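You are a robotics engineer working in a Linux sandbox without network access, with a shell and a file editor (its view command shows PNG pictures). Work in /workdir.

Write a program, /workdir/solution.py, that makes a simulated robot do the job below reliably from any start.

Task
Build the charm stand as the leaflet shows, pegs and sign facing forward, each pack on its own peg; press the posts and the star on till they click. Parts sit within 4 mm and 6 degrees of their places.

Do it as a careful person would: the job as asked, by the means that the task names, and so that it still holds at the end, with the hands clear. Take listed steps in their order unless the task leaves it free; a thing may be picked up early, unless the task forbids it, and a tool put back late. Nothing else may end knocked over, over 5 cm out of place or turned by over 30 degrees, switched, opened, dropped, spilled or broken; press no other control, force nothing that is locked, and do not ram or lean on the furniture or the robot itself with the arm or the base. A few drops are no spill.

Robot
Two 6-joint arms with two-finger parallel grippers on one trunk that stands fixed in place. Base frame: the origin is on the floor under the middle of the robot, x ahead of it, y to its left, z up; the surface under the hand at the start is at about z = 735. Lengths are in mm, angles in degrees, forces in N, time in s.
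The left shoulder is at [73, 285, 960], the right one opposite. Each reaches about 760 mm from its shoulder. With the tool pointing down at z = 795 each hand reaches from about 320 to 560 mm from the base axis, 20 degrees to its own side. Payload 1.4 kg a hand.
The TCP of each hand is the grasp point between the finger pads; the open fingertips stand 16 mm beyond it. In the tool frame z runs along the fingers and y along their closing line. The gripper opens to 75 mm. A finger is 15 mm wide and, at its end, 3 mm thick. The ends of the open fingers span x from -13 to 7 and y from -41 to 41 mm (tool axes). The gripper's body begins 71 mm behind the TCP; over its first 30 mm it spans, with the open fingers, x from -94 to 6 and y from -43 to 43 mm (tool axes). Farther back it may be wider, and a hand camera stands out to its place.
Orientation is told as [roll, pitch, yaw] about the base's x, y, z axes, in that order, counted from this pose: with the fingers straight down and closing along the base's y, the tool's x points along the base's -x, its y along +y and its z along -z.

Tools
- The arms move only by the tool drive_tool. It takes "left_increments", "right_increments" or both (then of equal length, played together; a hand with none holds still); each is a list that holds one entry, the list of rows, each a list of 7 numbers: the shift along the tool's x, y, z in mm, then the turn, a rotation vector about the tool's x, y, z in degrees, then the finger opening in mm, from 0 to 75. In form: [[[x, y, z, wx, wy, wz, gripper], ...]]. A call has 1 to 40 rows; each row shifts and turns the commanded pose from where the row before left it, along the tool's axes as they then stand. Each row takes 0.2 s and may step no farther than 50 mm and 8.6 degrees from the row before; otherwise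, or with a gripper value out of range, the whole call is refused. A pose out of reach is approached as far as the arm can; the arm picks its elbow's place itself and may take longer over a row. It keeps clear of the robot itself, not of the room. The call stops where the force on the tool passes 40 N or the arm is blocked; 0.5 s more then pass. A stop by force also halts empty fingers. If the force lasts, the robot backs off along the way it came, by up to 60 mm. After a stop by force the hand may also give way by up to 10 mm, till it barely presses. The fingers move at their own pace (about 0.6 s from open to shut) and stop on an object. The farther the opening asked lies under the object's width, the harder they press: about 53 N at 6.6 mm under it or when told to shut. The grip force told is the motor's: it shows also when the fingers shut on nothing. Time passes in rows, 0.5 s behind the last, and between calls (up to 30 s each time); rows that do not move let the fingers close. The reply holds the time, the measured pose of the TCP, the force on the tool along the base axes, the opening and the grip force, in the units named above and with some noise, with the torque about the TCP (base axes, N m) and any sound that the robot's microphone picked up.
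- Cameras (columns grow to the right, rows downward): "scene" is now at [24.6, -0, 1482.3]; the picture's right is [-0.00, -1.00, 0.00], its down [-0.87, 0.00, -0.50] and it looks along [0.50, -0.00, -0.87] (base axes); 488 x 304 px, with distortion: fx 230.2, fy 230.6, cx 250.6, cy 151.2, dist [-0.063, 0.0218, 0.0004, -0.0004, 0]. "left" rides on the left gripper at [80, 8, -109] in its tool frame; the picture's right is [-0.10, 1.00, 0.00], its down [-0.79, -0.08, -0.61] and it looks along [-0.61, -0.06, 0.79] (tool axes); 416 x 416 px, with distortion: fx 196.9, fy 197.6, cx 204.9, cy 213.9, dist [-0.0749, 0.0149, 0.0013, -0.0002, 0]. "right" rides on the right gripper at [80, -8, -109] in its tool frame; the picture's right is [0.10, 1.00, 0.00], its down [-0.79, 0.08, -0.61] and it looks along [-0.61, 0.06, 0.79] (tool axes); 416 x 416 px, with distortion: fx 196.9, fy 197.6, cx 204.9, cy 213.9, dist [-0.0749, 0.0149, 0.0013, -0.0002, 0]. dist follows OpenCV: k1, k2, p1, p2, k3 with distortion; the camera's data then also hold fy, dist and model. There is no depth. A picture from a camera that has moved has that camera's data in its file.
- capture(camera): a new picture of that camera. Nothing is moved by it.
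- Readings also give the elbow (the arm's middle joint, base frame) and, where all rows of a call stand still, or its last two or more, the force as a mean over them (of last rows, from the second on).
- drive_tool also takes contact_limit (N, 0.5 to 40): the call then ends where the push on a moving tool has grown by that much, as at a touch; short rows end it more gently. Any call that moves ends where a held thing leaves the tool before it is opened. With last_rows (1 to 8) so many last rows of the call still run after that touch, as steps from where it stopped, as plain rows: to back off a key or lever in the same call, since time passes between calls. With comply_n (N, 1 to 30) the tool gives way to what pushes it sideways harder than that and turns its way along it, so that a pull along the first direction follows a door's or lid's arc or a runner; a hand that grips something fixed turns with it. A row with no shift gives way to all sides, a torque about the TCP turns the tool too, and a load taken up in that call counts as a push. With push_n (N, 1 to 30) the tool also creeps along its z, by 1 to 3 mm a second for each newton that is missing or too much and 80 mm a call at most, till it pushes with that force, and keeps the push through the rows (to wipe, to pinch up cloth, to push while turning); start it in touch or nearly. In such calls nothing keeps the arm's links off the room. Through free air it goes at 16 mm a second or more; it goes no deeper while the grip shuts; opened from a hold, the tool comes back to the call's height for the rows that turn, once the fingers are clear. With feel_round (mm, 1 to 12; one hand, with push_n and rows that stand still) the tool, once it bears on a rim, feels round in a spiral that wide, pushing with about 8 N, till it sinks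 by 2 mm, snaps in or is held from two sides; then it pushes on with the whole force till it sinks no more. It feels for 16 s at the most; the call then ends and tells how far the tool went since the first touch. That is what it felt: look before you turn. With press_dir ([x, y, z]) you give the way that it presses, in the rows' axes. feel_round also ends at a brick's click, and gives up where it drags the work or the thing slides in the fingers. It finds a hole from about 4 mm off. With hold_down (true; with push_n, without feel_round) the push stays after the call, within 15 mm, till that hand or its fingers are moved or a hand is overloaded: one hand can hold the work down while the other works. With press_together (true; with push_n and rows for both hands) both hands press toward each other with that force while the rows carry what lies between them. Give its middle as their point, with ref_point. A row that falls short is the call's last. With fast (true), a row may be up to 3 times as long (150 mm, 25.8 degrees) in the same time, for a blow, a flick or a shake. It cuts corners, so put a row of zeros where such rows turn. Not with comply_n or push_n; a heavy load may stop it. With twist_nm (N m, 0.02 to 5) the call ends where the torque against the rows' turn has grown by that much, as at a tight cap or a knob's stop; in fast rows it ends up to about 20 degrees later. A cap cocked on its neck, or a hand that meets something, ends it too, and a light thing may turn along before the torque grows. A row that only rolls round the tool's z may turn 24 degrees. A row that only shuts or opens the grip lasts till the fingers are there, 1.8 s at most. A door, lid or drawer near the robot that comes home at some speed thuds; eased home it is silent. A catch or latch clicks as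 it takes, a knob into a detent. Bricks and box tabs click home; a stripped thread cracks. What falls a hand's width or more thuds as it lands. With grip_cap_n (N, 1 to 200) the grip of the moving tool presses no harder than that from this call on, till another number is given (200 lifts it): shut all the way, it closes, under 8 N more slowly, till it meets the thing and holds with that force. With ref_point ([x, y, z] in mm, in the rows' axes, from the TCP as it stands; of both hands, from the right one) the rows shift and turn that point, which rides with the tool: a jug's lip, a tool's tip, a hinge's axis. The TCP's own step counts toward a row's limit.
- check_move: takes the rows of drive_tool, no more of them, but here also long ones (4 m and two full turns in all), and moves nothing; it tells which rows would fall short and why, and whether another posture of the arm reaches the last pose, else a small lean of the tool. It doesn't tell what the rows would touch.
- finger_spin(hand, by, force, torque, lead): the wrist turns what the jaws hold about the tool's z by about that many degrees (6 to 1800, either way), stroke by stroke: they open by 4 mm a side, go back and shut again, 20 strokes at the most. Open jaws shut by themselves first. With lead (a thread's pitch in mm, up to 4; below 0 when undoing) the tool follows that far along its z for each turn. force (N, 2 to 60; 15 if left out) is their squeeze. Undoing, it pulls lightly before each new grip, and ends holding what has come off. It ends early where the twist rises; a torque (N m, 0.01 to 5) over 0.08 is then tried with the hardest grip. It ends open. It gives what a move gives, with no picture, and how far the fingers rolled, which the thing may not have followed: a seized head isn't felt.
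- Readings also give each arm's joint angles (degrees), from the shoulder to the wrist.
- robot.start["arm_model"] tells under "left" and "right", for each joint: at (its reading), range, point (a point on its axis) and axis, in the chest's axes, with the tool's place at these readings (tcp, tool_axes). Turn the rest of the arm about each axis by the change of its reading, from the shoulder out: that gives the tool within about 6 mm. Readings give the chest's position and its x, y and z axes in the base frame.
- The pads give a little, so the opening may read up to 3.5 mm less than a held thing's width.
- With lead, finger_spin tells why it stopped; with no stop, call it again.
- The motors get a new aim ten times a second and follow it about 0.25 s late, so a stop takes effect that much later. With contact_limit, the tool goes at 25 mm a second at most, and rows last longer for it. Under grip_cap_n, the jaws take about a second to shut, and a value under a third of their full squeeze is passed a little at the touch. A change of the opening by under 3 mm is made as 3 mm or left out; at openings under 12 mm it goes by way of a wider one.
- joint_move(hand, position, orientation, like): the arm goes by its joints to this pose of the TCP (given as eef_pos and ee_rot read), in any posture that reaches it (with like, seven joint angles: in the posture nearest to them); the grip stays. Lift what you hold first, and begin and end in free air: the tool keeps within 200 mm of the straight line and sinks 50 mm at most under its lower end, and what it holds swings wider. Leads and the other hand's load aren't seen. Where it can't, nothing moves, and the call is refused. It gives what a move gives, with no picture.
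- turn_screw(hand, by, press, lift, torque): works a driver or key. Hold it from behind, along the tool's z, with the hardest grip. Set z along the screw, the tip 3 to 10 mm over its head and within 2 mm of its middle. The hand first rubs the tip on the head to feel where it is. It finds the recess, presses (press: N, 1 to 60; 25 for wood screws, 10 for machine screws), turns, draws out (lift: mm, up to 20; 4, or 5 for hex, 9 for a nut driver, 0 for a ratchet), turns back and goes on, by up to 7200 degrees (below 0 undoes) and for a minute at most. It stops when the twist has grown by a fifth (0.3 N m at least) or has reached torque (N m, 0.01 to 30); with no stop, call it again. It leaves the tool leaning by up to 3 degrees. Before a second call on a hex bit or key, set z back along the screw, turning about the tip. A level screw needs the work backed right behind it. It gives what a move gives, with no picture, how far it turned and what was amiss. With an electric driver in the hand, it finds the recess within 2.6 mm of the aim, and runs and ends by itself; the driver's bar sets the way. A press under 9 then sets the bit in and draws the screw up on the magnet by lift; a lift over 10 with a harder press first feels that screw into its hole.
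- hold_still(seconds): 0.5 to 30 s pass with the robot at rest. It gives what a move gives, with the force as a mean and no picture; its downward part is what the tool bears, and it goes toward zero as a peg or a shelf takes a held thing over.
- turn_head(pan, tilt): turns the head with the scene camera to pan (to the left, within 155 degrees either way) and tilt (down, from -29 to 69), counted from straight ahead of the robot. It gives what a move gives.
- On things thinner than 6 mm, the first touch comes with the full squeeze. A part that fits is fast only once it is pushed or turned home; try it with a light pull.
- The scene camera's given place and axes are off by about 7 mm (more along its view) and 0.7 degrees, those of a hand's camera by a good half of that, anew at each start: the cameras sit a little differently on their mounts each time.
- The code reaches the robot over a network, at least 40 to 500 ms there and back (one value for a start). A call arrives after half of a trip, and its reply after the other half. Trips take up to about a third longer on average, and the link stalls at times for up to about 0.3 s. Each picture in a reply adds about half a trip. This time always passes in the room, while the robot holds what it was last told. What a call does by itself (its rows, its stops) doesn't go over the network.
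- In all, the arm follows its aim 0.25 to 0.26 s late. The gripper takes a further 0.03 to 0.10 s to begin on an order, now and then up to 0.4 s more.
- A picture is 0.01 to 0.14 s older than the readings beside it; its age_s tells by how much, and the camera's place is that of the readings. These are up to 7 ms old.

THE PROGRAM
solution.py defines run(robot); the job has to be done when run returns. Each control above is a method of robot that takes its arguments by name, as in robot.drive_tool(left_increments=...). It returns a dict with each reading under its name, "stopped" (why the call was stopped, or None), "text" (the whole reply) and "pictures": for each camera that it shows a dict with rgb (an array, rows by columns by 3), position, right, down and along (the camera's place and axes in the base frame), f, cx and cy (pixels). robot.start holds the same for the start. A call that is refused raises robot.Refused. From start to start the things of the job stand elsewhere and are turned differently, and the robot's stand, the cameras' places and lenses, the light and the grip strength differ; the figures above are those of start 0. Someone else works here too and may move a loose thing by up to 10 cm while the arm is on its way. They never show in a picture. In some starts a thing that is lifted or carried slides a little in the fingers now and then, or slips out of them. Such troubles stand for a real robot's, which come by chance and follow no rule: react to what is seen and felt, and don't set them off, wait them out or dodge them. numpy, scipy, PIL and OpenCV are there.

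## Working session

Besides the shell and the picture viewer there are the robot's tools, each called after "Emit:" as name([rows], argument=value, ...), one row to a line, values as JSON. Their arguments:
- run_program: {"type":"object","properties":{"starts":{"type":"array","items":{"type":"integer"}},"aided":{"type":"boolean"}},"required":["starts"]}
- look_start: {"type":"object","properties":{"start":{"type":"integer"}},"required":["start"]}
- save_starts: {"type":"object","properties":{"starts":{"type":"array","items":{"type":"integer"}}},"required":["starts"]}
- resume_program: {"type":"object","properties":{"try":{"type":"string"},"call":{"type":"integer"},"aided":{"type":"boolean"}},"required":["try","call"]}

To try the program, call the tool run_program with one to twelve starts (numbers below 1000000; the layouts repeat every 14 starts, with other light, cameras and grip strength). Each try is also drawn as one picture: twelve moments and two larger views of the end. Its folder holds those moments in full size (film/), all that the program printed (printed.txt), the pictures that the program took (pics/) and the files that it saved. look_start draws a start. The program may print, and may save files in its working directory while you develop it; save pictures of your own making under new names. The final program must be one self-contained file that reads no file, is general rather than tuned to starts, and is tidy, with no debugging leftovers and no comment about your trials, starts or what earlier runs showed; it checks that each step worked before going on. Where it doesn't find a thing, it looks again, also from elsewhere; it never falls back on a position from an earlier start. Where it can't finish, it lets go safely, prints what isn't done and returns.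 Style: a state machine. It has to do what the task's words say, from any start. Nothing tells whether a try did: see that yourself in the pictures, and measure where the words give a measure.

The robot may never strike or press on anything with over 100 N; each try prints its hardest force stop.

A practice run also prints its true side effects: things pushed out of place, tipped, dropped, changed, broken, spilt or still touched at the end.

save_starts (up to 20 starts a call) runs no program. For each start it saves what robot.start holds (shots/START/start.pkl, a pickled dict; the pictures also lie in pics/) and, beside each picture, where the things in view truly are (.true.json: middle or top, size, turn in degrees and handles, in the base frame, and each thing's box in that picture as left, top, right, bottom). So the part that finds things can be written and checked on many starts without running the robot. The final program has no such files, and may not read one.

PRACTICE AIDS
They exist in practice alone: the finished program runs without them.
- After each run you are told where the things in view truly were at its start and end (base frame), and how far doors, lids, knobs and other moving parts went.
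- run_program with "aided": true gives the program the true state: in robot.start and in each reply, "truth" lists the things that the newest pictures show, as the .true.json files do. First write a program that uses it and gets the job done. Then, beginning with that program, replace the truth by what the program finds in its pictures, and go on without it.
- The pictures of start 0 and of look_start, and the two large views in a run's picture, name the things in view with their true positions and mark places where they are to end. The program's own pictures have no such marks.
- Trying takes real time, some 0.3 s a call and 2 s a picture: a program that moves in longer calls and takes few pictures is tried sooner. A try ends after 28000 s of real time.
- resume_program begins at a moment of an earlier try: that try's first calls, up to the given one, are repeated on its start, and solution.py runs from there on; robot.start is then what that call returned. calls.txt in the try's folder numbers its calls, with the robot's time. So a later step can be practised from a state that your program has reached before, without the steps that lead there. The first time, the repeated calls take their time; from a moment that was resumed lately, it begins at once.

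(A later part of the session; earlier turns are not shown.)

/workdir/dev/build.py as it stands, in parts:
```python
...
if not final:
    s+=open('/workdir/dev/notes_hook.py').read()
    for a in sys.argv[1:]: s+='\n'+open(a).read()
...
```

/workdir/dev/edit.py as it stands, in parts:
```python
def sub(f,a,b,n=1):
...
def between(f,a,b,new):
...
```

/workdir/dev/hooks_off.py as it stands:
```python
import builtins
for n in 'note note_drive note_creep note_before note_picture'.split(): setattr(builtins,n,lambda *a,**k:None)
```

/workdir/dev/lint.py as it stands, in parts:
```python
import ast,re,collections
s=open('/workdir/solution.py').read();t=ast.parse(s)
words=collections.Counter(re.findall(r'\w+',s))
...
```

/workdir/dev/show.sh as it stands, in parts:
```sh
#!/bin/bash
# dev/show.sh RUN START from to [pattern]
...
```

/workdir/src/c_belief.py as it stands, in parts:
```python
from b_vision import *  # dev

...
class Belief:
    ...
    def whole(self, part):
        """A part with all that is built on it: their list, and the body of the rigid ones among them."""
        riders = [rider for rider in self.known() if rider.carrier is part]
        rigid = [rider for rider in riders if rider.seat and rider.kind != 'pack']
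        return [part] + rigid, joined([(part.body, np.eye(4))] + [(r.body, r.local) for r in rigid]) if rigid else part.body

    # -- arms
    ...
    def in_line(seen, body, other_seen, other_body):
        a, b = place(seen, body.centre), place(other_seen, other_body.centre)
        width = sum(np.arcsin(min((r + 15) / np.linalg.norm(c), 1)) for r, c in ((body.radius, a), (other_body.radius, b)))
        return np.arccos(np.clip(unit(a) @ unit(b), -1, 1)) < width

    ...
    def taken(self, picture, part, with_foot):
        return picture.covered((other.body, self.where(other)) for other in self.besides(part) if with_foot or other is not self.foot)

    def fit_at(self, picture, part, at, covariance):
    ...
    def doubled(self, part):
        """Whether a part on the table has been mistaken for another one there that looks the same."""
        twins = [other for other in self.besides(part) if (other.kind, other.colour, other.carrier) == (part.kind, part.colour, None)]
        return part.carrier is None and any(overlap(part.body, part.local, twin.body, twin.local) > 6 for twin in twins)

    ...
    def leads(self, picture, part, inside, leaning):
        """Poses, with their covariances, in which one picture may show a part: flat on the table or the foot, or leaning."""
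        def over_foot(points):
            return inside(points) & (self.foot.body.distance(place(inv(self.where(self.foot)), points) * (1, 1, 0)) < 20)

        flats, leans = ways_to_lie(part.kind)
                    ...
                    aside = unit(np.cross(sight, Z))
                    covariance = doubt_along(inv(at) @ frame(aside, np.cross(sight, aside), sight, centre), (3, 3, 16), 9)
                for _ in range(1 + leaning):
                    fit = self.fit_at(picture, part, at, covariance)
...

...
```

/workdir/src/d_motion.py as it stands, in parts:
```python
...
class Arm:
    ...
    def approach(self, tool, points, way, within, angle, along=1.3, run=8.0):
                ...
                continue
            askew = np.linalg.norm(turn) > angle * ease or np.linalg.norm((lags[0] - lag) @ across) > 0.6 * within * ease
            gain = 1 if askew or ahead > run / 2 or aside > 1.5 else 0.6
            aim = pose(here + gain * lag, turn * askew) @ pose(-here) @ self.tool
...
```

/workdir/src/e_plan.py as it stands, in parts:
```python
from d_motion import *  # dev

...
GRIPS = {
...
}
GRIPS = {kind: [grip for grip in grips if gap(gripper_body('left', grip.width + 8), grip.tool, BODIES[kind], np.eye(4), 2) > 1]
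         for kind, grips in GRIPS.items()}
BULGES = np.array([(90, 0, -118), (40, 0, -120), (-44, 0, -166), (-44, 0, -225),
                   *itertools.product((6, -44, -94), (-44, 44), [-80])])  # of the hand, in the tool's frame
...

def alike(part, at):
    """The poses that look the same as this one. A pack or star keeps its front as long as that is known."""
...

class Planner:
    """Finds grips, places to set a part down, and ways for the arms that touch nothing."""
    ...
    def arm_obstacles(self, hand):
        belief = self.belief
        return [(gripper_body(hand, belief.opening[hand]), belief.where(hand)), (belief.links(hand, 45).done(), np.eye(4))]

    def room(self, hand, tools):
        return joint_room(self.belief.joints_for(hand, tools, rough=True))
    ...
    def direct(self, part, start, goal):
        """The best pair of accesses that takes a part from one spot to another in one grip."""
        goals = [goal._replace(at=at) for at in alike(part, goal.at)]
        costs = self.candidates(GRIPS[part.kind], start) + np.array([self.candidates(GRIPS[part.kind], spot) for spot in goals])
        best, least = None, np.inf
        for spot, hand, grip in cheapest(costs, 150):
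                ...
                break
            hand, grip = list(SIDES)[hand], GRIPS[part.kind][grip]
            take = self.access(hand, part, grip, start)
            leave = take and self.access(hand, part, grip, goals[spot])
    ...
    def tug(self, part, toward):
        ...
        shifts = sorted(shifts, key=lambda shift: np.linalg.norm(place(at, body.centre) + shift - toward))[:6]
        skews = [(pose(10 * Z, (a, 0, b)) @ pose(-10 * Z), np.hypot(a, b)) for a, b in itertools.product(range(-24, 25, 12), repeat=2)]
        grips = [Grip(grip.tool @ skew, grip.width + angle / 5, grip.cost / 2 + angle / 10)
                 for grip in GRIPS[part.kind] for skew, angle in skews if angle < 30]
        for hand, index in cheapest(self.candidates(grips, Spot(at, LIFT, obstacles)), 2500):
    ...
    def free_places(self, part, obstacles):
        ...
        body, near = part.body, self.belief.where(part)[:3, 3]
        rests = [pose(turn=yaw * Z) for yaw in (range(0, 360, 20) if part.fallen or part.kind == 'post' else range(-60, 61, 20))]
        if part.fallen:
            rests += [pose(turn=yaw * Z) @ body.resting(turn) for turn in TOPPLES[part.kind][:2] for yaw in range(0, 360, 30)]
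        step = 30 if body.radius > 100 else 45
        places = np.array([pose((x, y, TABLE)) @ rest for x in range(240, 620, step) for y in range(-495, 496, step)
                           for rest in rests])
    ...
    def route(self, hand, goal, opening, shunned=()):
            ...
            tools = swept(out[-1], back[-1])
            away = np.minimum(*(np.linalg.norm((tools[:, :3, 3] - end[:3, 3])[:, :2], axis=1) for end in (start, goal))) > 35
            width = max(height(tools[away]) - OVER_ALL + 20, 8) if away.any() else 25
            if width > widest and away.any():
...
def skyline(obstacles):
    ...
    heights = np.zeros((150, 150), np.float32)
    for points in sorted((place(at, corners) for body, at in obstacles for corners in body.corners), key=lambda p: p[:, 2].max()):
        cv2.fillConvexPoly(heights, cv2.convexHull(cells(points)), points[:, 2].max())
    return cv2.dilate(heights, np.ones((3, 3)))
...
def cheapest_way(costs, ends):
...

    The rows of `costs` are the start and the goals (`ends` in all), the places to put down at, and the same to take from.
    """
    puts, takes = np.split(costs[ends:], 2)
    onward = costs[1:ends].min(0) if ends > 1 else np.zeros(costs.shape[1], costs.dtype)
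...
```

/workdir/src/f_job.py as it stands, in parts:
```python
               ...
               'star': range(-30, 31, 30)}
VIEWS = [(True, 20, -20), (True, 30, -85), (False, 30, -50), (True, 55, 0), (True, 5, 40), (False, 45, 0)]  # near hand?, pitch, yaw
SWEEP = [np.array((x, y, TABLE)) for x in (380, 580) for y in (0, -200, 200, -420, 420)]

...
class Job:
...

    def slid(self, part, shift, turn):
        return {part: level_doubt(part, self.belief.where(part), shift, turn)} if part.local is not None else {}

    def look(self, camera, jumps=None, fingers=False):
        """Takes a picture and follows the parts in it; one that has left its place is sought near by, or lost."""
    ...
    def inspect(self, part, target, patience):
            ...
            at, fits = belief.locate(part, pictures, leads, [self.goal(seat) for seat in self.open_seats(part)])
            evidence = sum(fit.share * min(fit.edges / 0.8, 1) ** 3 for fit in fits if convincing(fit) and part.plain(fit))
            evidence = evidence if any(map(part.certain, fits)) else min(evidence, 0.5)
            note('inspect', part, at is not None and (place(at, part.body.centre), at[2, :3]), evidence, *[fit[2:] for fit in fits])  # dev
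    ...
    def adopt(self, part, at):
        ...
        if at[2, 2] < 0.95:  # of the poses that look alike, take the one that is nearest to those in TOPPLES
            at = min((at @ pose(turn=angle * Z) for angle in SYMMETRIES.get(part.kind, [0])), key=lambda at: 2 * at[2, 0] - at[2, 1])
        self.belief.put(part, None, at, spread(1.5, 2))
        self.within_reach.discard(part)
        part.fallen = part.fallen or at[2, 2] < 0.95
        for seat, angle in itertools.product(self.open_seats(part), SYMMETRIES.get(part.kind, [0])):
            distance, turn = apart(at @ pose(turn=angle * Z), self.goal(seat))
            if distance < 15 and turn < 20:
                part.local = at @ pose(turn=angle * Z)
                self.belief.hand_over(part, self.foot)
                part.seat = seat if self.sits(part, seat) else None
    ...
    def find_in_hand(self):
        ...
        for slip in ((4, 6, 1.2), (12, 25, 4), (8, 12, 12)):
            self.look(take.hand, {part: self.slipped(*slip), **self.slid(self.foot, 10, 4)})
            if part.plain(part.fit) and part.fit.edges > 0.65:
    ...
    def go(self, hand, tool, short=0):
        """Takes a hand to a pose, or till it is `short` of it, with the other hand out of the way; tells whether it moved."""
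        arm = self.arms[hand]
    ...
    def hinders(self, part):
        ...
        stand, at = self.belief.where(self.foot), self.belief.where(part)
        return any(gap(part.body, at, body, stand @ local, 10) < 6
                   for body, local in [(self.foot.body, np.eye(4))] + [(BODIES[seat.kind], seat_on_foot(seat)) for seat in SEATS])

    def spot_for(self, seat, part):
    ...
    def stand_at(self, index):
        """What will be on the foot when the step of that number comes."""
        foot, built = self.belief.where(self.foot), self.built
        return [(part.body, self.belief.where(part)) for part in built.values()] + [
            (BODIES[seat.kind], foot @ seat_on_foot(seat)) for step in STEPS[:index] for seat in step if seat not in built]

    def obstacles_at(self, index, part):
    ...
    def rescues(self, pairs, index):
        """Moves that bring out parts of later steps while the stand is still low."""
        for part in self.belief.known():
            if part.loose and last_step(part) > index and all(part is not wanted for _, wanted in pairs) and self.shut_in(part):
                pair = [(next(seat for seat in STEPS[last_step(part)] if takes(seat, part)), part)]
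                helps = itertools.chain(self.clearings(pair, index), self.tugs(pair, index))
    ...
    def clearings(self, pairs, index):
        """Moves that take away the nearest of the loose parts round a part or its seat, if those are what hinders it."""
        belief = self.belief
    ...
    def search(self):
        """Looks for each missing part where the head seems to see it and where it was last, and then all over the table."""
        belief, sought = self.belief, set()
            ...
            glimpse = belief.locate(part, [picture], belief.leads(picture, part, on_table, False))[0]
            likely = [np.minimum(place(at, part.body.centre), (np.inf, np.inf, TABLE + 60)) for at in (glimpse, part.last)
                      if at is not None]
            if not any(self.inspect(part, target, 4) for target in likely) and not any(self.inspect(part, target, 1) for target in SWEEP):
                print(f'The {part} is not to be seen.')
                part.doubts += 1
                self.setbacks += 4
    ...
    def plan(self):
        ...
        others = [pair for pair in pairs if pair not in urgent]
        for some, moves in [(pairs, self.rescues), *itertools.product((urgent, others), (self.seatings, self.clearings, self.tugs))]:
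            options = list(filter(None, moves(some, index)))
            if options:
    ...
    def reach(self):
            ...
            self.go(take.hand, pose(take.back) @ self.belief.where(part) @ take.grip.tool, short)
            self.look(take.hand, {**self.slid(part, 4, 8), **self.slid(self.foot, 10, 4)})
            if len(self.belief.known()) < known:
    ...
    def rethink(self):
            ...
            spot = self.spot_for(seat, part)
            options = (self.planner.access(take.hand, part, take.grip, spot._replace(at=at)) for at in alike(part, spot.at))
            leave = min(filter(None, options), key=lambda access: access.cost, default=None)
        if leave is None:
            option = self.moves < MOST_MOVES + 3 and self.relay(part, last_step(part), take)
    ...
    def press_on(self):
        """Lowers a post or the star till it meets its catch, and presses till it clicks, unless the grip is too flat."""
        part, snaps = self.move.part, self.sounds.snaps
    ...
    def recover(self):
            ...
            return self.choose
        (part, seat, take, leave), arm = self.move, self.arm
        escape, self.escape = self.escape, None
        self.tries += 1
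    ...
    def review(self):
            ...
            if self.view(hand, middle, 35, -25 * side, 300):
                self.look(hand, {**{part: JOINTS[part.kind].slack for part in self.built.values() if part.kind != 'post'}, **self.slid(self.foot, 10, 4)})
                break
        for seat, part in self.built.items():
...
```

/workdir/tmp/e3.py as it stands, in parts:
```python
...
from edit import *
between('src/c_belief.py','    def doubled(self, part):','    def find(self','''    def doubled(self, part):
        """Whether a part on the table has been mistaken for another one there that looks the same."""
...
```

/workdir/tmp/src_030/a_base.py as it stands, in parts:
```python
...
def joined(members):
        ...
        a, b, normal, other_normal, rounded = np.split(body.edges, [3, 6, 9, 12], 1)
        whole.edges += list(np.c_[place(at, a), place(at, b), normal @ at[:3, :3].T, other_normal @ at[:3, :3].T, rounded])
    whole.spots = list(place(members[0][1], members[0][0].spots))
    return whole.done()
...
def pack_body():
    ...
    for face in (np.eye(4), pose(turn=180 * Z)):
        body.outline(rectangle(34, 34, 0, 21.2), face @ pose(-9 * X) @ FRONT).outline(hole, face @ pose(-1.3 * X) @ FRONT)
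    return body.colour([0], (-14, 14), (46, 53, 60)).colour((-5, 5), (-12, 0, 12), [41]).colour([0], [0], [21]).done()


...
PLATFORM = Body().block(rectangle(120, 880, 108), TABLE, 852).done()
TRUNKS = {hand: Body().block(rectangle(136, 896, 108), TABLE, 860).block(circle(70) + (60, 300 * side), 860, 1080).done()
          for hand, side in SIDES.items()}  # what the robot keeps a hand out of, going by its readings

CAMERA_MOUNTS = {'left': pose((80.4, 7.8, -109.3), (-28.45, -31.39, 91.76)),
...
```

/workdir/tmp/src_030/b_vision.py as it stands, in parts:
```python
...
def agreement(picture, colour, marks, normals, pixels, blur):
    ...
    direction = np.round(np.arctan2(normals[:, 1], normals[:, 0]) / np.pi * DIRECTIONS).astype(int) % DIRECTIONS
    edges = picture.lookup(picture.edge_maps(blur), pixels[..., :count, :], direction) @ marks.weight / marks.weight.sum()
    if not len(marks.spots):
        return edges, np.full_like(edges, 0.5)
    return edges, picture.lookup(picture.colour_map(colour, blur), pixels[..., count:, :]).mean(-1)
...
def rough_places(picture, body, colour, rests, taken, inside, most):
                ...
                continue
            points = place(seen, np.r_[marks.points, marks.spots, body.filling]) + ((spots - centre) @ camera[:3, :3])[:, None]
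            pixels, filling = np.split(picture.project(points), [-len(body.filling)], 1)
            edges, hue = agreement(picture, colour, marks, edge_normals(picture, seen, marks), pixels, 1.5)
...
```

```bash
cd /workdir; cp -r src tmp/src_032; cat > tmp/e6.py <<'E'
import sys;sys.path.insert(0,'/workdir/dev')
from edit import *
a,b,c,d,e,f=('src/'+n+'.py' for n in ('a_base','b_vision','c_belief','d_motion','e_plan','f_job'))
sub(a,'''        whole.edges += list(np.c_[place(at, a), place(at, b), normal @ at[:3, :3].T, other_normal @ at[:3, :3].T, rounded])
''','''        turn = at[:3, :3].T
        whole.edges += list(np.c_[place(at, a), place(at, b), normal @ turn, other_normal @ turn, rounded])
''')
sub(a,'''        body.outline(rectangle(34, 34, 0, 21.2), face @ pose(-9 * X) @ FRONT).outline(hole, face @ pose(-1.3 * X) @ FRONT)
''','''        body.outline(rectangle(34, 34, 0, 21.2), face @ pose(-9 * X) @ FRONT)
        body.outline(hole, face @ pose(-1.3 * X) @ FRONT)
''')
sub(a,'''TRUNKS = {hand: Body().block(rectangle(136, 896, 108), TABLE, 860).block(circle(70) + (60, 300 * side), 860, 1080).done()
          for hand, side in SIDES.items()}  # what the robot keeps a hand out of, going by its readings
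''','''# What the robot keeps each hand out of, going by its readings.
TRUNKS = {hand: Body().block(rectangle(136, 896, 108), TABLE, 860)
          .block(circle(70) + (60, 300 * side), 860, 1080).done() for hand, side in SIDES.items()}
''')
sub(b,'''    edges = picture.lookup(picture.edge_maps(blur), pixels[..., :count, :], direction) @ marks.weight / marks.weight.sum()
''','''    edges = picture.lookup(picture.edge_maps(blur), pixels[..., :count, :], direction)
    edges = edges @ marks.weight / marks.weight.sum()
''')
sub(b,'''            points = place(seen, np.r_[marks.points, marks.spots, body.filling]) + ((spots - centre) @ camera[:3, :3])[:, None]
''','''            shifts = (spots - centre) @ camera[:3, :3]
            points = place(seen, np.r_[marks.points, marks.spots, body.filling]) + shifts[:, None]
''')
sub(c,'''        riders = [rider for rider in self.known() if rider.carrier is part]
        rigid = [rider for rider in riders if rider.seat and rider.kind != 'pack']
        return [part] + rigid, joined([(part.body, np.eye(4))] + [(r.body, r.local) for r in rigid]) if rigid else part.body
''','''        rigid = [rider for rider in self.known() if rider.carrier is part and rider.seat and rider.kind != 'pack']
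        if not rigid:
            return [part], part.body
        return [part] + rigid, joined([(part.body, np.eye(4))] + [(rider.body, rider.local) for rider in rigid])
''')
sub(c,'''        width = sum(np.arcsin(min((r + 15) / np.linalg.norm(c), 1)) for r, c in ((body.radius, a), (other_body.radius, b)))
''','''        width = sum(np.arcsin(min((radius + 15) / np.linalg.norm(centre), 1))
                    for radius, centre in ((body.radius, a), (other_body.radius, b)))
''')
sub(c,'''        return picture.covered((other.body, self.where(other)) for other in self.besides(part) if with_foot or other is not self.foot)
''','''        """A mask of the pixels that the other parts take up."""
        return picture.covered((other.body, self.where(other)) for other in self.besides(part)
                               if with_foot or other is not self.foot)
''')
sub(c,'''        twins = [other for other in self.besides(part) if (other.kind, other.colour, other.carrier) == (part.kind, part.colour, None)]
''','''        twins = [other for other in self.besides(part) if str(other) == str(part) and other.carrier is None]
''')
sub(c,'''        """Poses, with their covariances, in which one picture may show a part: flat on the table or the foot, or leaning."""''',
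'''        """Poses and covariances in which one picture may show a part: flat on the table or the foot, or leaning."""''')
sub(c,'''            return inside(points) & (self.foot.body.distance(place(inv(self.where(self.foot)), points) * (1, 1, 0)) < 20)
''','''            below = place(inv(self.where(self.foot)), points) * (1, 1, 0)
            return inside(points) & (self.foot.body.distance(below) < 20)
''')
sub(c,'''                    covariance = doubt_along(inv(at) @ frame(aside, np.cross(sight, aside), sight, centre), (3, 3, 16), 9)
''','''                    axes = frame(aside, np.cross(sight, aside), sight, centre)
                    covariance = doubt_along(inv(at) @ axes, (3, 3, 16), 9)
''')
sub(d,'''            askew = np.linalg.norm(turn) > angle * ease or np.linalg.norm((lags[0] - lag) @ across) > 0.6 * within * ease
''','''            swing = np.linalg.norm((lags[0] - lag) @ across)
            askew = np.linalg.norm(turn) > angle * ease or swing > 0.6 * within * ease
''')
sub(e,'''GRIPS = {kind: [grip for grip in grips if gap(gripper_body('left', grip.width + 8), grip.tool, BODIES[kind], np.eye(4), 2) > 1]
''','''GRIPS = {kind: [grip for grip in grips
                if gap(gripper_body('left', grip.width + 8), grip.tool, BODIES[kind], np.eye(4), 2) > 1]
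''')
sub(e,'''        return [(gripper_body(hand, belief.opening[hand]), belief.where(hand)), (belief.links(hand, 45).done(), np.eye(4))]
''','''        return [(gripper_body(hand, belief.opening[hand]), belief.where(hand)),
                (belief.links(hand, 45).done(), np.eye(4))]
''')
sub(e,'''        goals = [goal._replace(at=at) for at in alike(part, goal.at)]
        costs = self.candidates(GRIPS[part.kind], start) + np.array([self.candidates(GRIPS[part.kind], spot) for spot in goals])
''','''        grips, goals = GRIPS[part.kind], [goal._replace(at=at) for at in alike(part, goal.at)]
        costs = self.candidates(grips, start) + np.array([self.candidates(grips, spot) for spot in goals])
''')
sub(e,'''            hand, grip = list(SIDES)[hand], GRIPS[part.kind][grip]
''','''            hand, grip = list(SIDES)[hand], grips[grip]
''')
sub(e,'''        skews = [(pose(10 * Z, (a, 0, b)) @ pose(-10 * Z), np.hypot(a, b)) for a, b in itertools.product(range(-24, 25, 12), repeat=2)]
''','''        skews = [(pose(10 * Z, (a, 0, b)) @ pose(-10 * Z), np.hypot(a, b))
                 for a, b in itertools.product(range(-24, 25, 12), repeat=2)]
''')
sub(e,'''        rests = [pose(turn=yaw * Z) for yaw in (range(0, 360, 20) if part.fallen or part.kind == 'post' else range(-60, 61, 20))]
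''','''        yaws = range(0, 360, 20) if part.fallen or part.kind == 'post' else range(-60, 61, 20)
        rests = [pose(turn=yaw * Z) for yaw in yaws]
''')
sub(e,'''            rests += [pose(turn=yaw * Z) @ body.resting(turn) for turn in TOPPLES[part.kind][:2] for yaw in range(0, 360, 30)]
''','''            rests += [pose(turn=yaw * Z) @ body.resting(turn)
                      for turn in TOPPLES[part.kind][:2] for yaw in range(0, 360, 30)]
''')
sub(e,'''            away = np.minimum(*(np.linalg.norm((tools[:, :3, 3] - end[:3, 3])[:, :2], axis=1) for end in (start, goal))) > 35
''','''            away = np.minimum(*(np.linalg.norm((tools - end)[:, :2, 3], axis=1) for end in (start, goal))) > 35
''')
sub(e,'''    for points in sorted((place(at, corners) for body, at in obstacles for corners in body.corners), key=lambda p: p[:, 2].max()):
''','''    pieces = [place(at, corners) for body, at in obstacles for corners in body.corners]
    for points in sorted(pieces, key=lambda points: points[:, 2].max()):
''')
sub(e,'''    The rows of `costs` are the start and the goals (`ends` in all), the places to put down at, and the same to take from.
''','''    The rows of `costs` are the start and the goals (`ends` in all), the places to put down at,
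    and the same places to take from.
''')
sub(f,'''VIEWS = [(True, 20, -20), (True, 30, -85), (False, 30, -50), (True, 55, 0), (True, 5, 40), (False, 45, 0)]  # near hand?, pitch, yaw
''','''# Views of a place: whether by the nearer hand, and that hand's pitch and yaw.
VIEWS = [(True, 20, -20), (True, 30, -85), (False, 30, -50), (True, 55, 0), (True, 5, 40), (False, 45, 0)]
''')
sub(f,'''            evidence = sum(fit.share * min(fit.edges / 0.8, 1) ** 3 for fit in fits if convincing(fit) and part.plain(fit))
''','''            good = [fit for fit in fits if convincing(fit) and part.plain(fit)]
            evidence = sum(fit.share * min(fit.edges / 0.8, 1) ** 3 for fit in good)
''')
sub(f,'''            at = min((at @ pose(turn=angle * Z) for angle in SYMMETRIES.get(part.kind, [0])), key=lambda at: 2 * at[2, 0] - at[2, 1])
''','''            at = min(lookalikes(part, at), key=lambda at: 2 * at[2, 0] - at[2, 1])
''')
sub(f,'''        for seat, angle in itertools.product(self.open_seats(part), SYMMETRIES.get(part.kind, [0])):
            distance, turn = apart(at @ pose(turn=angle * Z), self.goal(seat))
            if distance < 15 and turn < 20:
                part.local = at @ pose(turn=angle * Z)
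''','''        for seat, turned in itertools.product(self.open_seats(part), lookalikes(part, at)):
            distance, turn = apart(turned, self.goal(seat))
            if distance < 15 and turn < 20:
                part.local = turned
''')
between(e,'def alike(part, at):','class Planner','''def lookalikes(part, at):
    """The poses in which a part looks the same as in this one."""
    return [at @ pose(turn=angle * Z) for angle in SYMMETRIES.get(part.kind, [0])]


def alike(part, at):
    """The poses that serve as well as this one. A pack or star keeps its front as long as that is known."""
    return lookalikes(part, at) if part.kind == 'post' or part.fallen else [at]


''')
sub(f,'''        """Takes a hand to a pose, or till it is `short` of it, with the other hand out of the way; tells whether it moved."""''',
'''        """Takes a hand to a pose, or `short` of it, with the other hand out of the way; tells whether it moved."""''')
sub(f,'''        return any(gap(part.body, at, body, stand @ local, 10) < 6
                   for body, local in [(self.foot.body, np.eye(4))] + [(BODIES[seat.kind], seat_on_foot(seat)) for seat in SEATS])
''','''        members = [(self.foot.body, np.eye(4))] + [(BODIES[seat.kind], seat_on_foot(seat)) for seat in SEATS]
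        return any(gap(part.body, at, body, stand @ local, 10) < 6 for body, local in members)
''')
sub(f,'''        foot, built = self.belief.where(self.foot), self.built
        return [(part.body, self.belief.where(part)) for part in built.values()] + [
            (BODIES[seat.kind], foot @ seat_on_foot(seat)) for step in STEPS[:index] for seat in step if seat not in built]
''','''        coming = [seat for step in STEPS[:index] for seat in step if seat not in self.built]
        return ([(part.body, self.belief.where(part)) for part in self.built.values()]
                + [(BODIES[seat.kind], self.belief.where(self.foot) @ seat_on_foot(seat)) for seat in coming])
''')
sub(f,'''        for part in self.belief.known():
            if part.loose and last_step(part) > index and all(part is not wanted for _, wanted in pairs) and self.shut_in(part):
''','''        wanted = {part for _, part in pairs}
        for part in self.belief.known():
            if part.loose and last_step(part) > index and part not in wanted and self.shut_in(part):
''')
sub(f,'''        """Moves that take away the nearest of the loose parts round a part or its seat, if those are what hinders it."""''',
'''        """Moves that take away the nearest of the loose parts round a part or its seat, if those hinder it."""''')
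sub(f,'''        """Looks for each missing part where the head seems to see it and where it was last, and then all over the table."""''',
'''        """Looks for each missing part where the head seems to see it, where it was last, and all over the table."""''')
sub(f,'''            likely = [np.minimum(place(at, part.body.centre), (np.inf, np.inf, TABLE + 60)) for at in (glimpse, part.last)
                      if at is not None]
            if not any(self.inspect(part, target, 4) for target in likely) and not any(self.inspect(part, target, 1) for target in SWEEP):
''','''            likely = [np.minimum(place(at, part.body.centre), (np.inf, np.inf, TABLE + 60))
                      for at in (glimpse, part.last) if at is not None]
            places = [(target, 4) for target in likely] + [(target, 1) for target in SWEEP]
            if not any(self.inspect(part, target, patience) for target, patience in places):
''')
sub(f,'''        for some, moves in [(pairs, self.rescues), *itertools.product((urgent, others), (self.seatings, self.clearings, self.tugs))]:
''','''        ways = itertools.product((urgent, others), (self.seatings, self.clearings, self.tugs))
        for some, moves in [(pairs, self.rescues), *ways]:
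''')
sub(f,'''            options = (self.planner.access(take.hand, part, take.grip, spot._replace(at=at)) for at in alike(part, spot.at))
''','''            options = (self.planner.access(take.hand, part, take.grip, spot._replace(at=at))
                       for at in alike(part, spot.at))
''')
sub(f,'''        """Lowers a post or the star till it meets its catch, and presses till it clicks, unless the grip is too flat."""''',
'''        """Lowers a post or the star onto its catch and presses till it clicks, unless the grip is too flat."""''')
sub(f,'''                self.look(hand, {**{part: JOINTS[part.kind].slack for part in self.built.values() if part.kind != 'post'}, **self.slid(self.foot, 10, 4)})
''','''                slack = {part: JOINTS[part.kind].slack for part in self.built.values() if part.kind != 'post'}
                self.look(hand, slack | self.pushed())
''')
sub(f,'''    def look(self, camera, jumps=None, fingers=False):''','''    def pushed(self):
        """By how much the loose stand may have been pushed since it was last seen."""
        return self.slid(self.foot, 10, 4)

    def look(self, camera, jumps=None, fingers=False):''')
sub(f,'''    def slid(self, part, shift, turn):
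''','''    def slid(self, part, shift, turn):
        """Says for `look` that a part may have slid and turned on the table by that much."""
''')
s=open('/workdir/'+f).read()
s=s.replace('{**self.slid(part, 4, 8), **self.slid(self.foot, 10, 4)}','self.slid(part, 4, 8) | self.pushed()')
s=s.replace(', **self.slid(self.foot, 10, 4)}','} | self.pushed()')
i=s.index('def look(self');s=s[:i]+s[i:].replace('self.slid(self.foot, 10, 4)','self.pushed()')
s=s.replace('(part, seat, take, leave), arm = self.move, self.arm\n        escape,','(part, _, take, leave), arm = self.move, self.arm\n        escape,')
open('/workdir/'+f,'w').write(s)
E
python3 tmp/e6.py; python3 --version; python3 dev/build.py final; python3 dev/lint.py; grep -n "pushed()" src/f_job.py | cut -c1-150
```

```text
Python 3.13.15
2603 lines
once ['__str__', '__getitem__']
undefined set()
unused clearings {'index'}
unused tugs {'index'}
2603 lines; long: Counter()
[]
235:            self.look(take.hand, {part: self.slipped(*slip)} | self.pushed())
482:        picture = self.look('scene', self.pushed())
500:        self.look('scene', self.pushed())
544:            self.look(take.hand, self.slid(part, 4, 8) | self.pushed())
743:            self.look(take.hand, self.pushed())
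745:        self.look(take.hand, {part: JOINTS[part.kind].slack} | self.pushed())
750:                    self.look(hand, {part: doubt} | self.pushed())
791:        self.look('scene', self.pushed())
819:        self.look(hand, self.pushed())
827:        self.look(hand, self.pushed())
851:                self.look(hand, slack | self.pushed())
```

```bash
cd /workdir; python3 tmp/t4.py "[6]" | cut -c1-200; python3 dev/build.py
```

```text
6 21s built 14 missing [] 
2713 lines
```

Emit:
run_program(starts=[91,97,87,95,85,89], aided=true)

```text
start 91: the program ran to its end; ended at 1289 s after 763 calls; force stops 0; side effects: none; picture: runs/033_start91/film.png
truly, at the start (base frame, mm): peg rail middle [418.0, 388.0, 742.0], turned -119.0 degrees; red bear pack middle [553.0, -122.0, 768.0], turned -94.0 degrees; yellow bear pack middle [490.0, -139.0, 768.0], turned -106.0 degrees; blue bear pack middle [492.0, -317.0, 768.0], turned -86.0 degrees; peg rail middle [556.0, 366.0, 742.0], turned -90.0 degrees; pink heart pack middle [401.0, -237.0, 768.0], turned -50.0 degrees; purple heart pack middle [508.0, -212.0, 768.0], turned -85.0 degrees; green heart pack middle [563.0, -203.0, 768.0], turned -61.0 degrees; header sign middle [673.0, 298.0, 757.0], turned -114.0 degrees; square post middle [624.0, -106.0, 782.0], turned -80.0 degrees; square post middle [562.0, -63.0, 782.0], turned -96.0 degrees; square post middle [621.0, -278.0, 782.0], turned -97.0 degrees; square post middle [547.0, -374.0, 782.0], turned -101.0 degrees; star topper middle [608.0, 64.0, 754.0], turned -65.0 degrees; paint middle [318.0, -749.0, 762.0], turned -90.0 degrees; dauber middle [318.0, -829.0, 763.0], turned -90.0 degrees
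truly, at the end (base frame, mm): peg rail middle [485.0, 49.0, 906.0], turned -90.0 degrees; red bear pack middle [473.0, 116.0, 802.0], turned 90.0 degrees; yellow bear pack middle [474.0, 50.0, 802.0], turned -90.0 degrees; blue bear pack middle [474.0, -16.0, 802.0], turned -90.0 degrees; peg rail middle [484.0, 50.0, 826.0], turned -90.0 degrees; pink heart pack middle [474.0, 115.0, 882.0], turned -90.0 degrees; purple heart pack middle [473.0, 49.0, 882.0], turned -90.0 degrees; green heart pack middle [473.0, -17.0, 882.0], turned -89.0 degrees; header sign middle [505.0, 50.0, 935.0], turned -90.0 degrees; square post middle [505.0, -62.0, 880.0], turned -1.0 degrees; square post middle [505.0, 162.0, 800.0], turned -179.0 degrees; square post middle [505.0, -62.0, 800.0], turned -1.0 degrees; square post middle [505.0, 162.0, 880.0], turned -90.0 degrees; star topper middle [505.0, 50.0, 969.0], turned -91.0 degrees; paint middle [318.0, -749.0, 762.0], turned -90.0 degrees; dauber middle [318.0, -829.0, 763.0], turned -90.0 degrees
Setback: the left arm was stopped: stopped in row 10 (left hand): the held thing left the tool; the commanded pose is now the measured one.
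Setback: the right arm does not get to its place.
The stand is built.

start 97: the program ran to its end; ended at 1247 s after 808 calls; force stops 0; side effects: none; picture: runs/033_start97/film.png
truly, at the start (base frame, mm): peg rail middle [347.0, 201.0, 742.0], turned -91.0 degrees; red bear pack middle [556.0, -168.0, 768.0], turned -100.0 degrees; yellow bear pack middle [381.0, -221.0, 768.0], turned -61.0 degrees; blue bear pack middle [404.0, -355.0, 768.0], turned -65.0 degrees; peg rail middle [495.0, 312.0, 742.0], turned -91.0 degrees; pink heart pack middle [450.0, -284.0, 768.0], turned -55.0 degrees; purple heart pack middle [453.0, -175.0, 768.0], turned -86.0 degrees; green heart pack middle [351.0, -349.0, 768.0], turned -57.0 degrees; header sign middle [657.0, 323.0, 757.0], turned -79.0 degrees; square post middle [666.0, -168.0, 782.0], turned -76.0 degrees; square post middle [489.0, -225.0, 782.0], turned -97.0 degrees; square post middle [698.0, -265.0, 782.0], turned -54.0 degrees; square post middle [567.0, -271.0, 782.0], turned -113.0 degrees; star topper middle [679.0, -78.0, 754.0], turned -76.0 degrees; stand foot middle [483.0, 0.0, 751.0], turned -90.0 degrees
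truly, at the end (base frame, mm): peg rail middle [484.0, 0.0, 826.0], turned -90.0 degrees; red bear pack middle [477.0, 66.0, 802.0], turned -90.0 degrees; yellow bear pack middle [475.0, 0.0, 802.0], turned -90.0 degrees; blue bear pack middle [476.0, -66.0, 802.0], turned -90.0 degrees; peg rail middle [484.0, 0.0, 906.0], turned -90.0 degrees; pink heart pack middle [477.0, 66.0, 882.0], turned -90.0 degrees; purple heart pack middle [477.0, 0.0, 882.0], turned -91.0 degrees; green heart pack middle [475.0, -66.0, 882.0], turned -89.0 degrees; header sign middle [505.0, 0.0, 935.0], turned -90.0 degrees; square post middle [505.0, 112.0, 800.0], turned 0.0 degrees; square post middle [505.0, -112.0, 800.0], turned -91.0 degrees; square post middle [505.0, 112.0, 880.0], turned -90.0 degrees; square post middle [505.0, -112.0, 880.0], turned 0.0 degrees; star topper middle [505.0, 0.0, 969.0], turned -89.0 degrees; paint middle [318.0, -799.0, 762.0], turned -90.0 degrees
The stand is built.

start 87: the program ran to its end; ended at 1323 s after 700 calls; force stops 0; side effects: none; picture: runs/033_start87/film.png
truly, at the start (base frame, mm): peg rail middle [300.0, 262.0, 742.0], turned -103.0 degrees; red bear pack middle [605.0, -186.0, 768.0], turned -84.0 degrees; yellow bear pack middle [308.0, -211.0, 768.0], turned -82.0 degrees; blue bear pack middle [535.0, -348.0, 768.0], turned -79.0 degrees; peg rail middle [449.0, 282.0, 742.0], turned -98.0 degrees; pink heart pack middle [337.0, -290.0, 768.0], turned -118.0 degrees; purple heart pack middle [445.0, -304.0, 768.0], turned -89.0 degrees; green heart pack middle [396.0, -332.0, 768.0], turned -86.0 degrees; header sign middle [605.0, 211.0, 757.0], turned -84.0 degrees; square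 post middle [534.0, -197.0, 782.0], turned -93.0 degrees; square post middle [576.0, -275.0, 782.0], turned -101.0 degrees; square post middle [578.0, -330.0, 782.0], turned -108.0 degrees; square post middle [572.0, -404.0, 782.0], turned -92.0 degrees; star topper middle [595.0, -5.0, 754.0], turned -66.0 degrees; stand foot middle [433.0, 0.0, 751.0], turned -90.0 degrees
truly, at the end (base frame, mm): peg rail middle [434.0, 0.0, 826.0], turned -90.0 degrees; red bear pack middle [425.0, 66.0, 802.0], turned 90.0 degrees; yellow bear pack middle [425.0, 0.0, 802.0], turned -90.0 degrees; blue bear pack middle [425.0, -66.0, 802.0], turned -90.0 degrees; peg rail middle [435.0, 0.0, 906.0], turned -90.0 degrees; pink heart pack middle [422.0, 66.0, 882.0], turned -90.0 degrees; purple heart pack middle [423.0, 0.0, 882.0], turned 90.0 degrees; green heart pack middle [424.0, -66.0, 882.0], turned -90.0 degrees; header sign middle [455.0, 0.0, 935.0], turned -90.0 degrees; square post middle [455.0, -112.0, 800.0], turned 0.0 degrees; square post middle [455.0, 112.0, 800.0], turned 0.0 degrees; square post middle [455.0, -112.0, 880.0], turned -1.0 degrees; square post middle [455.0, 112.0, 880.0], turned -1.0 degrees; star topper middle [455.0, 0.0, 969.0], turned -90.0 degrees; paint middle [268.0, -799.0, 762.0], turned -90.0 degrees
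Setback: the right arm was stopped: stopped in row 4 (right hand): the held thing left the tool; the commanded pose is now the measured one.
Setback: the right arm was stopped: stopped in row 10 (right hand): the held thing left the tool; the commanded pose is now the measured one.
The stand is built.

start 95: the program ran to its end; ended at 1073 s after 684 calls; force stops 0; side effects: none; picture: runs/033_start95/film.png
truly, at the start (base frame, mm): peg rail middle [292.0, 172.0, 742.0], turned -121.0 degrees; red bear pack middle [558.0, -319.0, 768.0], turned -71.0 degrees; yellow bear pack middle [327.0, -241.0, 768.0], turned -64.0 degrees; blue bear pack middle [445.0, -502.0, 768.0], turned -128.0 degrees; peg rail middle [483.0, 249.0, 742.0], turned -104.0 degrees; pink heart pack middle [271.0, -263.0, 768.0], turned -76.0 degrees; purple heart pack middle [597.0, -293.0, 768.0], turned -90.0 degrees; green heart pack middle [274.0, -360.0, 768.0], turned -63.0 degrees; header sign middle [578.0, 135.0, 757.0], turned -88.0 degrees; square post middle [520.0, -181.0, 782.0], turned -67.0 degrees; square post middle [574.0, -375.0, 782.0], turned -124.0 degrees; square post middle [536.0, -435.0, 782.0], turned -95.0 degrees; star topper middle [527.0, -119.0, 754.0], turned -105.0 degrees; stand foot middle [433.0, -100.0, 751.0], turned -90.0 degrees
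truly, at the end (base frame, mm): peg rail middle [434.0, -100.0, 826.0], turned -90.0 degrees; red bear pack middle [424.0, -34.0, 802.0], turned -90.0 degrees; yellow bear pack middle [425.0, -100.0, 802.0], turned -90.0 degrees; blue bear pack middle [424.0, -166.0, 802.0], turned -90.0 degrees; peg rail middle [434.0, -100.0, 906.0], turned -90.0 degrees; pink heart pack middle [425.0, -34.0, 882.0], turned -90.0 degrees; purple heart pack middle [426.0, -100.0, 882.0], turned -90.0 degrees; green heart pack middle [422.0, -166.0, 882.0], turned -91.0 degrees; header sign middle [455.0, -100.0, 935.0], turned -90.0 degrees; square post middle [455.0, -212.0, 800.0], turned -91.0 degrees; square post middle [455.0, 12.0, 880.0], turned -180.0 degrees; square post middle [455.0, 12.0, 800.0], turned 90.0 degrees; square post middle [455.0, -212.0, 880.0], turned 90.0 degrees; star topper middle [455.0, -100.0, 969.0], turned -90.0 degrees
Setback: the star does not lie as it seemed.
The stand is built.

start 85: the program crashed; ended at 994 s after 113 calls; force stops 0; side effects: none; picture: runs/033_start85/film.png
truly, at the start (base frame, mm): peg rail middle [298.0, 200.0, 742.0], turned -69.0 degrees; red bear pack middle [477.0, -322.0, 768.0], turned -108.0 degrees; yellow bear pack middle [279.0, -225.0, 768.0], turned -86.0 degrees; blue bear pack middle [564.0, -437.0, 768.0], turned -73.0 degrees; peg rail middle [518.0, 190.0, 742.0], turned -90.0 degrees; pink heart pack middle [302.0, -309.0, 768.0], turned -85.0 degrees; purple heart pack middle [418.0, -377.0, 768.0], turned -85.0 degrees; green heart pack middle [385.0, -507.0, 768.0], turned -103.0 degrees; header sign middle [585.0, 72.0, 757.0], turned -88.0 degrees; square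 post middle [579.0, -284.0, 782.0], turned -107.0 degrees; square post middle [514.0, -253.0, 782.0], turned -82.0 degrees; square post middle [611.0, -435.0, 782.0], turned -105.0 degrees; square post middle [598.0, -385.0, 782.0], turned -72.0 degrees; star topper middle [589.0, -233.0, 754.0], turned -76.0 degrees; stand foot middle [433.0, -100.0, 751.0], turned -90.0 degrees
truly, at the end (base frame, mm): peg rail middle [298.0, 200.0, 742.0], turned -69.0 degrees; red bear pack middle [477.0, -322.0, 768.0], turned -108.0 degrees; yellow bear pack middle [279.0, -225.0, 768.0], turned -86.0 degrees; blue bear pack middle [564.0, -437.0, 768.0], turned -73.0 degrees; peg rail middle [518.0, 190.0, 742.0], turned -90.0 degrees; pink heart pack middle [302.0, -309.0, 768.0], turned -85.0 degrees; purple heart pack middle [418.0, -377.0, 768.0], turned -85.0 degrees; green heart pack middle [385.0, -507.0, 768.0], turned -103.0 degrees; header sign middle [585.0, 72.0, 757.0], turned -88.0 degrees; square post middle [579.0, -284.0, 782.0], turned -107.0 degrees; square post middle [514.0, -253.0, 782.0], turned -82.0 degrees; square post middle [611.0, -435.0, 782.0], turned -105.0 degrees; square post middle [598.0, -385.0, 782.0], turned -72.0 degrees; star topper middle [589.0, -233.0, 754.0], turned -76.0 degrees; stand foot middle [433.0, -100.0, 751.0], turned -90.0 degrees; leaflet middle [751.0, -78.0, 868.0], turned -81.0 degrees
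Traceback (most recent call last):
  File "solution.py", line 2631, in run
    Job(robot).run()
    ~~~~~~~~~~~~~~^^
  File "solution.py", line 2619, in run
    state = state()
  File "solution.py", line 2240, in search
    if not any(self.inspect(part, target, patience) for target, patience in places):
           ~~~^^^^^^^^^^^^^^^^^^^^^^^^^^^^^^^^^^^^^^^^^^^^^^^^^^^^^^^^^^^^^^^^^^^^^
  File "solution.py", line 2240, in <genexpr>
    if not any(self.inspect(part, target, patience) for target, patience in places):
               ~~~~~~~~~~~~^^^^^^^^^^^^^^^^^^^^^^^^
  File "solution.py", line 1937, in inspect
    if not self.view(hand, target, pitch, yaw * SIDES[hand], 250):
           ~~~~~~~~~^^^^^^^^^^^^^^^^^^^^^^^^^^^^^^^^^^^^^^^^^^^^^
  File "solution.py", line 2049, in view
    self.go(hand, tool)
    ~~~~~~~^^^^^^^^^^^^
  File "solution.py", line 2023, in go
    arm.follow(path)
    ~~~~~~~~~~^^^^^^
  File "solution.py", line 1255, in follow
    self.drive(forward(self.hand, np.array([np.interp(marks, way, column) for column in fine.T]).T).tool, still)
    ~~~~~~~~~~^^^^^^^^^^^^^^^^^^^^^^^^^^^^^^^^^^^^^^^^^^^^^^^^^^^^^^^^^^^^^^^^^^^^^^^^^^^^^^^^^^^^^^^^^^^^^^^^^^
  File "solution.py", line 1236, in drive
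    reply = self.robot.drive_tool(**{f'{self.hand}_increments': [list(some)]}, **options)
  File "solution.py", line 2649, in g
    if _N['calls'] > 1250 or _time.process_time() - _N['c0'] > 900: raise RuntimeError('too long')
                                                                    ^^^^^^^^^^^^^^^^^^^^^^^^^^^^^^
RuntimeError: too long

start 89: the program crashed; ended at 1877 s after 1251 calls; force stops 0; side effects: stand rail1 is still touched; picture: runs/033_start89/film.png
truly, at the start (base frame, mm): peg rail middle [366.0, 259.0, 742.0], turned -119.0 degrees; red bear pack middle [488.0, -265.0, 768.0], turned -110.0 degrees; yellow bear pack middle [336.0, -195.0, 768.0], turned -75.0 degrees; blue bear pack middle [570.0, -293.0, 768.0], turned -118.0 degrees; peg rail middle [546.0, 230.0, 742.0], turned -93.0 degrees; pink heart pack middle [374.0, -336.0, 768.0], turned -129.0 degrees; purple heart pack middle [530.0, -379.0, 768.0], turned -86.0 degrees; green heart pack middle [443.0, -392.0, 768.0], turned -84.0 degrees; header sign middle [644.0, 207.0, 757.0], turned -93.0 degrees; square post middle [710.0, -192.0, 782.0], turned -102.0 degrees; square post middle [621.0, -282.0, 782.0], turned -52.0 degrees; square post middle [731.0, -277.0, 782.0], turned -99.0 degrees; square post middle [577.0, -401.0, 782.0], turned -63.0 degrees; star topper middle [583.0, -190.0, 754.0], turned -108.0 degrees; stand foot middle [483.0, -50.0, 751.0], turned -90.0 degrees; paint middle [318.0, -849.0, 762.0], turned -90.0 degrees
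truly, at the end (base frame, mm): peg rail middle [483.0, -50.0, 826.0], turned -90.0 degrees; red bear pack middle [476.0, 16.0, 802.0], turned -90.0 degrees; yellow bear pack middle [476.0, -50.0, 802.0], turned -90.0 degrees; blue bear pack middle [476.0, -116.0, 802.0], turned -90.0 degrees; peg rail middle [486.0, -42.0, 883.0], turned 89.0 degrees; pink heart pack middle [374.0, -336.0, 768.0], turned -129.0 degrees; purple heart pack middle [530.0, -379.0, 768.0], turned -86.0 degrees; green heart pack middle [443.0, -392.0, 768.0], turned -84.0 degrees; header sign middle [644.0, 207.0, 757.0], turned -93.0 degrees; square post middle [508.0, 4.0, 844.0], turned -1.0 degrees; square post middle [504.0, -162.0, 800.0], turned -1.0 degrees; square post middle [504.0, -155.0, 882.0], turned -1.0 degrees; square post middle [505.0, 62.0, 800.0], turned -90.0 degrees; star topper middle [583.0, -190.0, 754.0], turned -108.0 degrees; stand foot middle [482.0, -50.0, 751.0], turned -90.0 degrees; leaflet middle [802.0, 64.0, 868.0], turned -88.0 degrees
Setback: the right arm does not get to its place.
Setback: the left hand meets something.
Setback: the fingers missed the rail.
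Setback: one end of the rail does not go on.
Traceback (most recent call last):
  File "solution.py", line 2631, in run
    Job(robot).run()
    ~~~~~~~~~~~~~~^^
  File "solution.py", line 2619, in run
    state = state()
  File "solution.py", line 2338, in grasp
    arm.shift(way[2] * Z)
    ~~~~~~~~~^^^^^^^^^^^^
  File "solution.py", line 1262, in shift
    self.slide(pose(by) @ self.tool, still)
    ~~~~~~~~~~^^^^^^^^^^^^^^^^^^^^^^^^^^^^^
  File "solution.py", line 1259, in slide
    self.follow(inverse(self.hand, self.commands_for(line(self.tool, tool)[1:])), 14.0, still)
    ~~~~~~~~~~~^^^^^^^^^^^^^^^^^^^^^^^^^^^^^^^^^^^^^^^^^^^^^^^^^^^^^^^^^^^^^^^^^^^^^^^^^^^^^^^
  File "solution.py", line 1255, in follow
    self.drive(forward(self.hand, np.array([np.interp(marks, way, column) for column in fine.T]).T).tool, still)
    ~~~~~~~~~~^^^^^^^^^^^^^^^^^^^^^^^^^^^^^^^^^^^^^^^^^^^^^^^^^^^^^^^^^^^^^^^^^^^^^^^^^^^^^^^^^^^^^^^^^^^^^^^^^^
  File "solution.py", line 1236, in drive
    reply = self.robot.drive_tool(**{f'{self.hand}_increments': [list(some)]}, **options)
  File "solution.py", line 2649, in g
    if _N['calls'] > 1250 or _time.process_time() - _N['c0'] > 900: raise RuntimeError('too long')
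                                                                    ^^^^^^^^^^^^^^^^^^^^^^^^^^^^^^
RuntimeError: too long
```

```bash
cd /workdir; W=170 dev/show.sh 33 85 0 2000 "move|SETBACK|LOST|inspect|seek (star|post)|STATE" | head -50
```

```text
0 STATE begin
6 seek post (0.80 0.97 1.00) [609.1 -441.9 735 ]/-25
6 seek post (0.79 0.97 1.00) [596.1 -393.6 735 ]/-54
6 seek post (0.78 0.99 1.00) [513.9 -260.6 735 ]/-7
6 seek post (0.81 0.98 0.88) [574.3 -289.6 735 ]/-15
6 seek star (0.76 0.89 1.00) [588.2 -240.5 735 ]/29
6 STATE calibrate
19 seek post (0.77 1.00 0.83) [613.5 -459.3 735 ]/-17
21 LOST yellow pack
23 STATE choose
24 STATE search
28 inspect yellow pack ([272.9 -227 766.1] [-0 -0.1 1 ]) 0.89 (0.77 0.78 1.00)
30 inspect yellow pack ([281.2 -242.3 765.4] [-0.1 0.1 1 ]) 0.79 (0.43 0.27 1.00) (0.74 0.58 1.00)
33 inspect yellow pack ([275.8 -228.7 767.6] [0 -0 1]) 1.53 (0.77 0.74 1.00) (0.36 0.39 1.00) (0.69 0.65 1.00)
33 STATE plan
33 move post None <R w22 at[602 -396 779] p37 y18 c1.6> <R w22 at[677 -369 782] p37 y18 c1.8>
33 STATE reach
37 seek star (0.60 0.99 1.00) [574.3 -281.7 735 ]/2
37 LOST star
37 STATE choose
38 STATE search
42 inspect star ([466.9 -242.4 750.8] [0 1 0.2]) 0.22 (0.49 0.96 1.00)
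44 LOST yellow pack
44 inspect star ([467.7 -241.3 749.2] [-0 1 0.2]) 0.22 (0.49 0.98 1.00) (0.17 0.36 1.00)
47 inspect star ([597.1 -250.3 750.6] [-0 -0 1]) 1.72 (0.76 1.00 1.00) (0.15 0.33 0.45) (0.76 1.00 1.00)
50 inspect yellow pack ([273.5 -226 767.1] [-0.1 0 1 ]) 1.00 (0.82 0.75 1.00)
52 inspect yellow pack ([280.6 -228.1 752.6] [-0 1 -0]) 0.50 (0.26 0.57 1.00) (0.72 0.62 1.00)
55 inspect yellow pack ([276.8 -227.7 766.2] [-0.1 0 1 ]) 0.50 (0.67 0.68 1.00) (0.45 0.42 1.00) (0.70 0.64 1.00)
58 inspect yellow pack ([275.5 -229.5 765.3] [-0.1 0.1 1 ]) 2.28 (0.77 0.75 1.00) (0.37 0.43 1.00) (0.69 0.67 1.00) (0.72 0.67 1.00)
58 STATE plan
58 move post None <R w22 at[600 -397 779] p37 y19 c2.0> <R w22 at[675 -370 782] p37 y19 c2.4>
58 STATE reach
61 STATE choose
62 seek star (0.76 0.84 1.00) [590 -244.3 735 ]/28
62 STATE plan
62 move post None <R w22 at[584 -405 780] p29 y20 c0.8> <R w22 at[645 -353 783] p29 y20 c1.1>
62 STATE reach
66 seek post (0.54 0.98 1.00) [593.3 -403.5 735 ]/19
66 LOST post
66 STATE choose
67 STATE search
71 inspect post ([359.4 -36.4 778.2] [0.4 0.8 -0.5]) 0.40 (0.59 0.98 1.00)
73 inspect post ([389.6 -105.3 743.1] [-1 0 -0]) 0 (0.29 0.66 1.00) (0.52 0.95 0.88)
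76 inspect post ([392.5 -31.7 748 ] [-1 0.1 0 ]) 0 (0.25 1.00 1.00) (0.47 0.91 1.00) (0.37 1.00 1.00)
79 LOST yellow pack
79 inspect post ([394.7 -27.1 745.8] [-1 0 -0]) 0 (0.24 1.00 1.00) (0.46 0.90 1.00) (0.37 1.00 1.00) (0.36 1.00 1.00)
81 LOST red pack
81 inspect post ([599 -411 777.9] [0.1 0 1 ]) 1.00 (0.91 1.00 1.00)
83 inspect post ([599.1 -411.1 777.3] [0 -0.1 1 ]) 1.00 (0.91 1.00 1.00) (0.58 1.00 0.93)
85 seek post (0.65 1.00 1.00) [594.3 -404.8 735 ]/19
```

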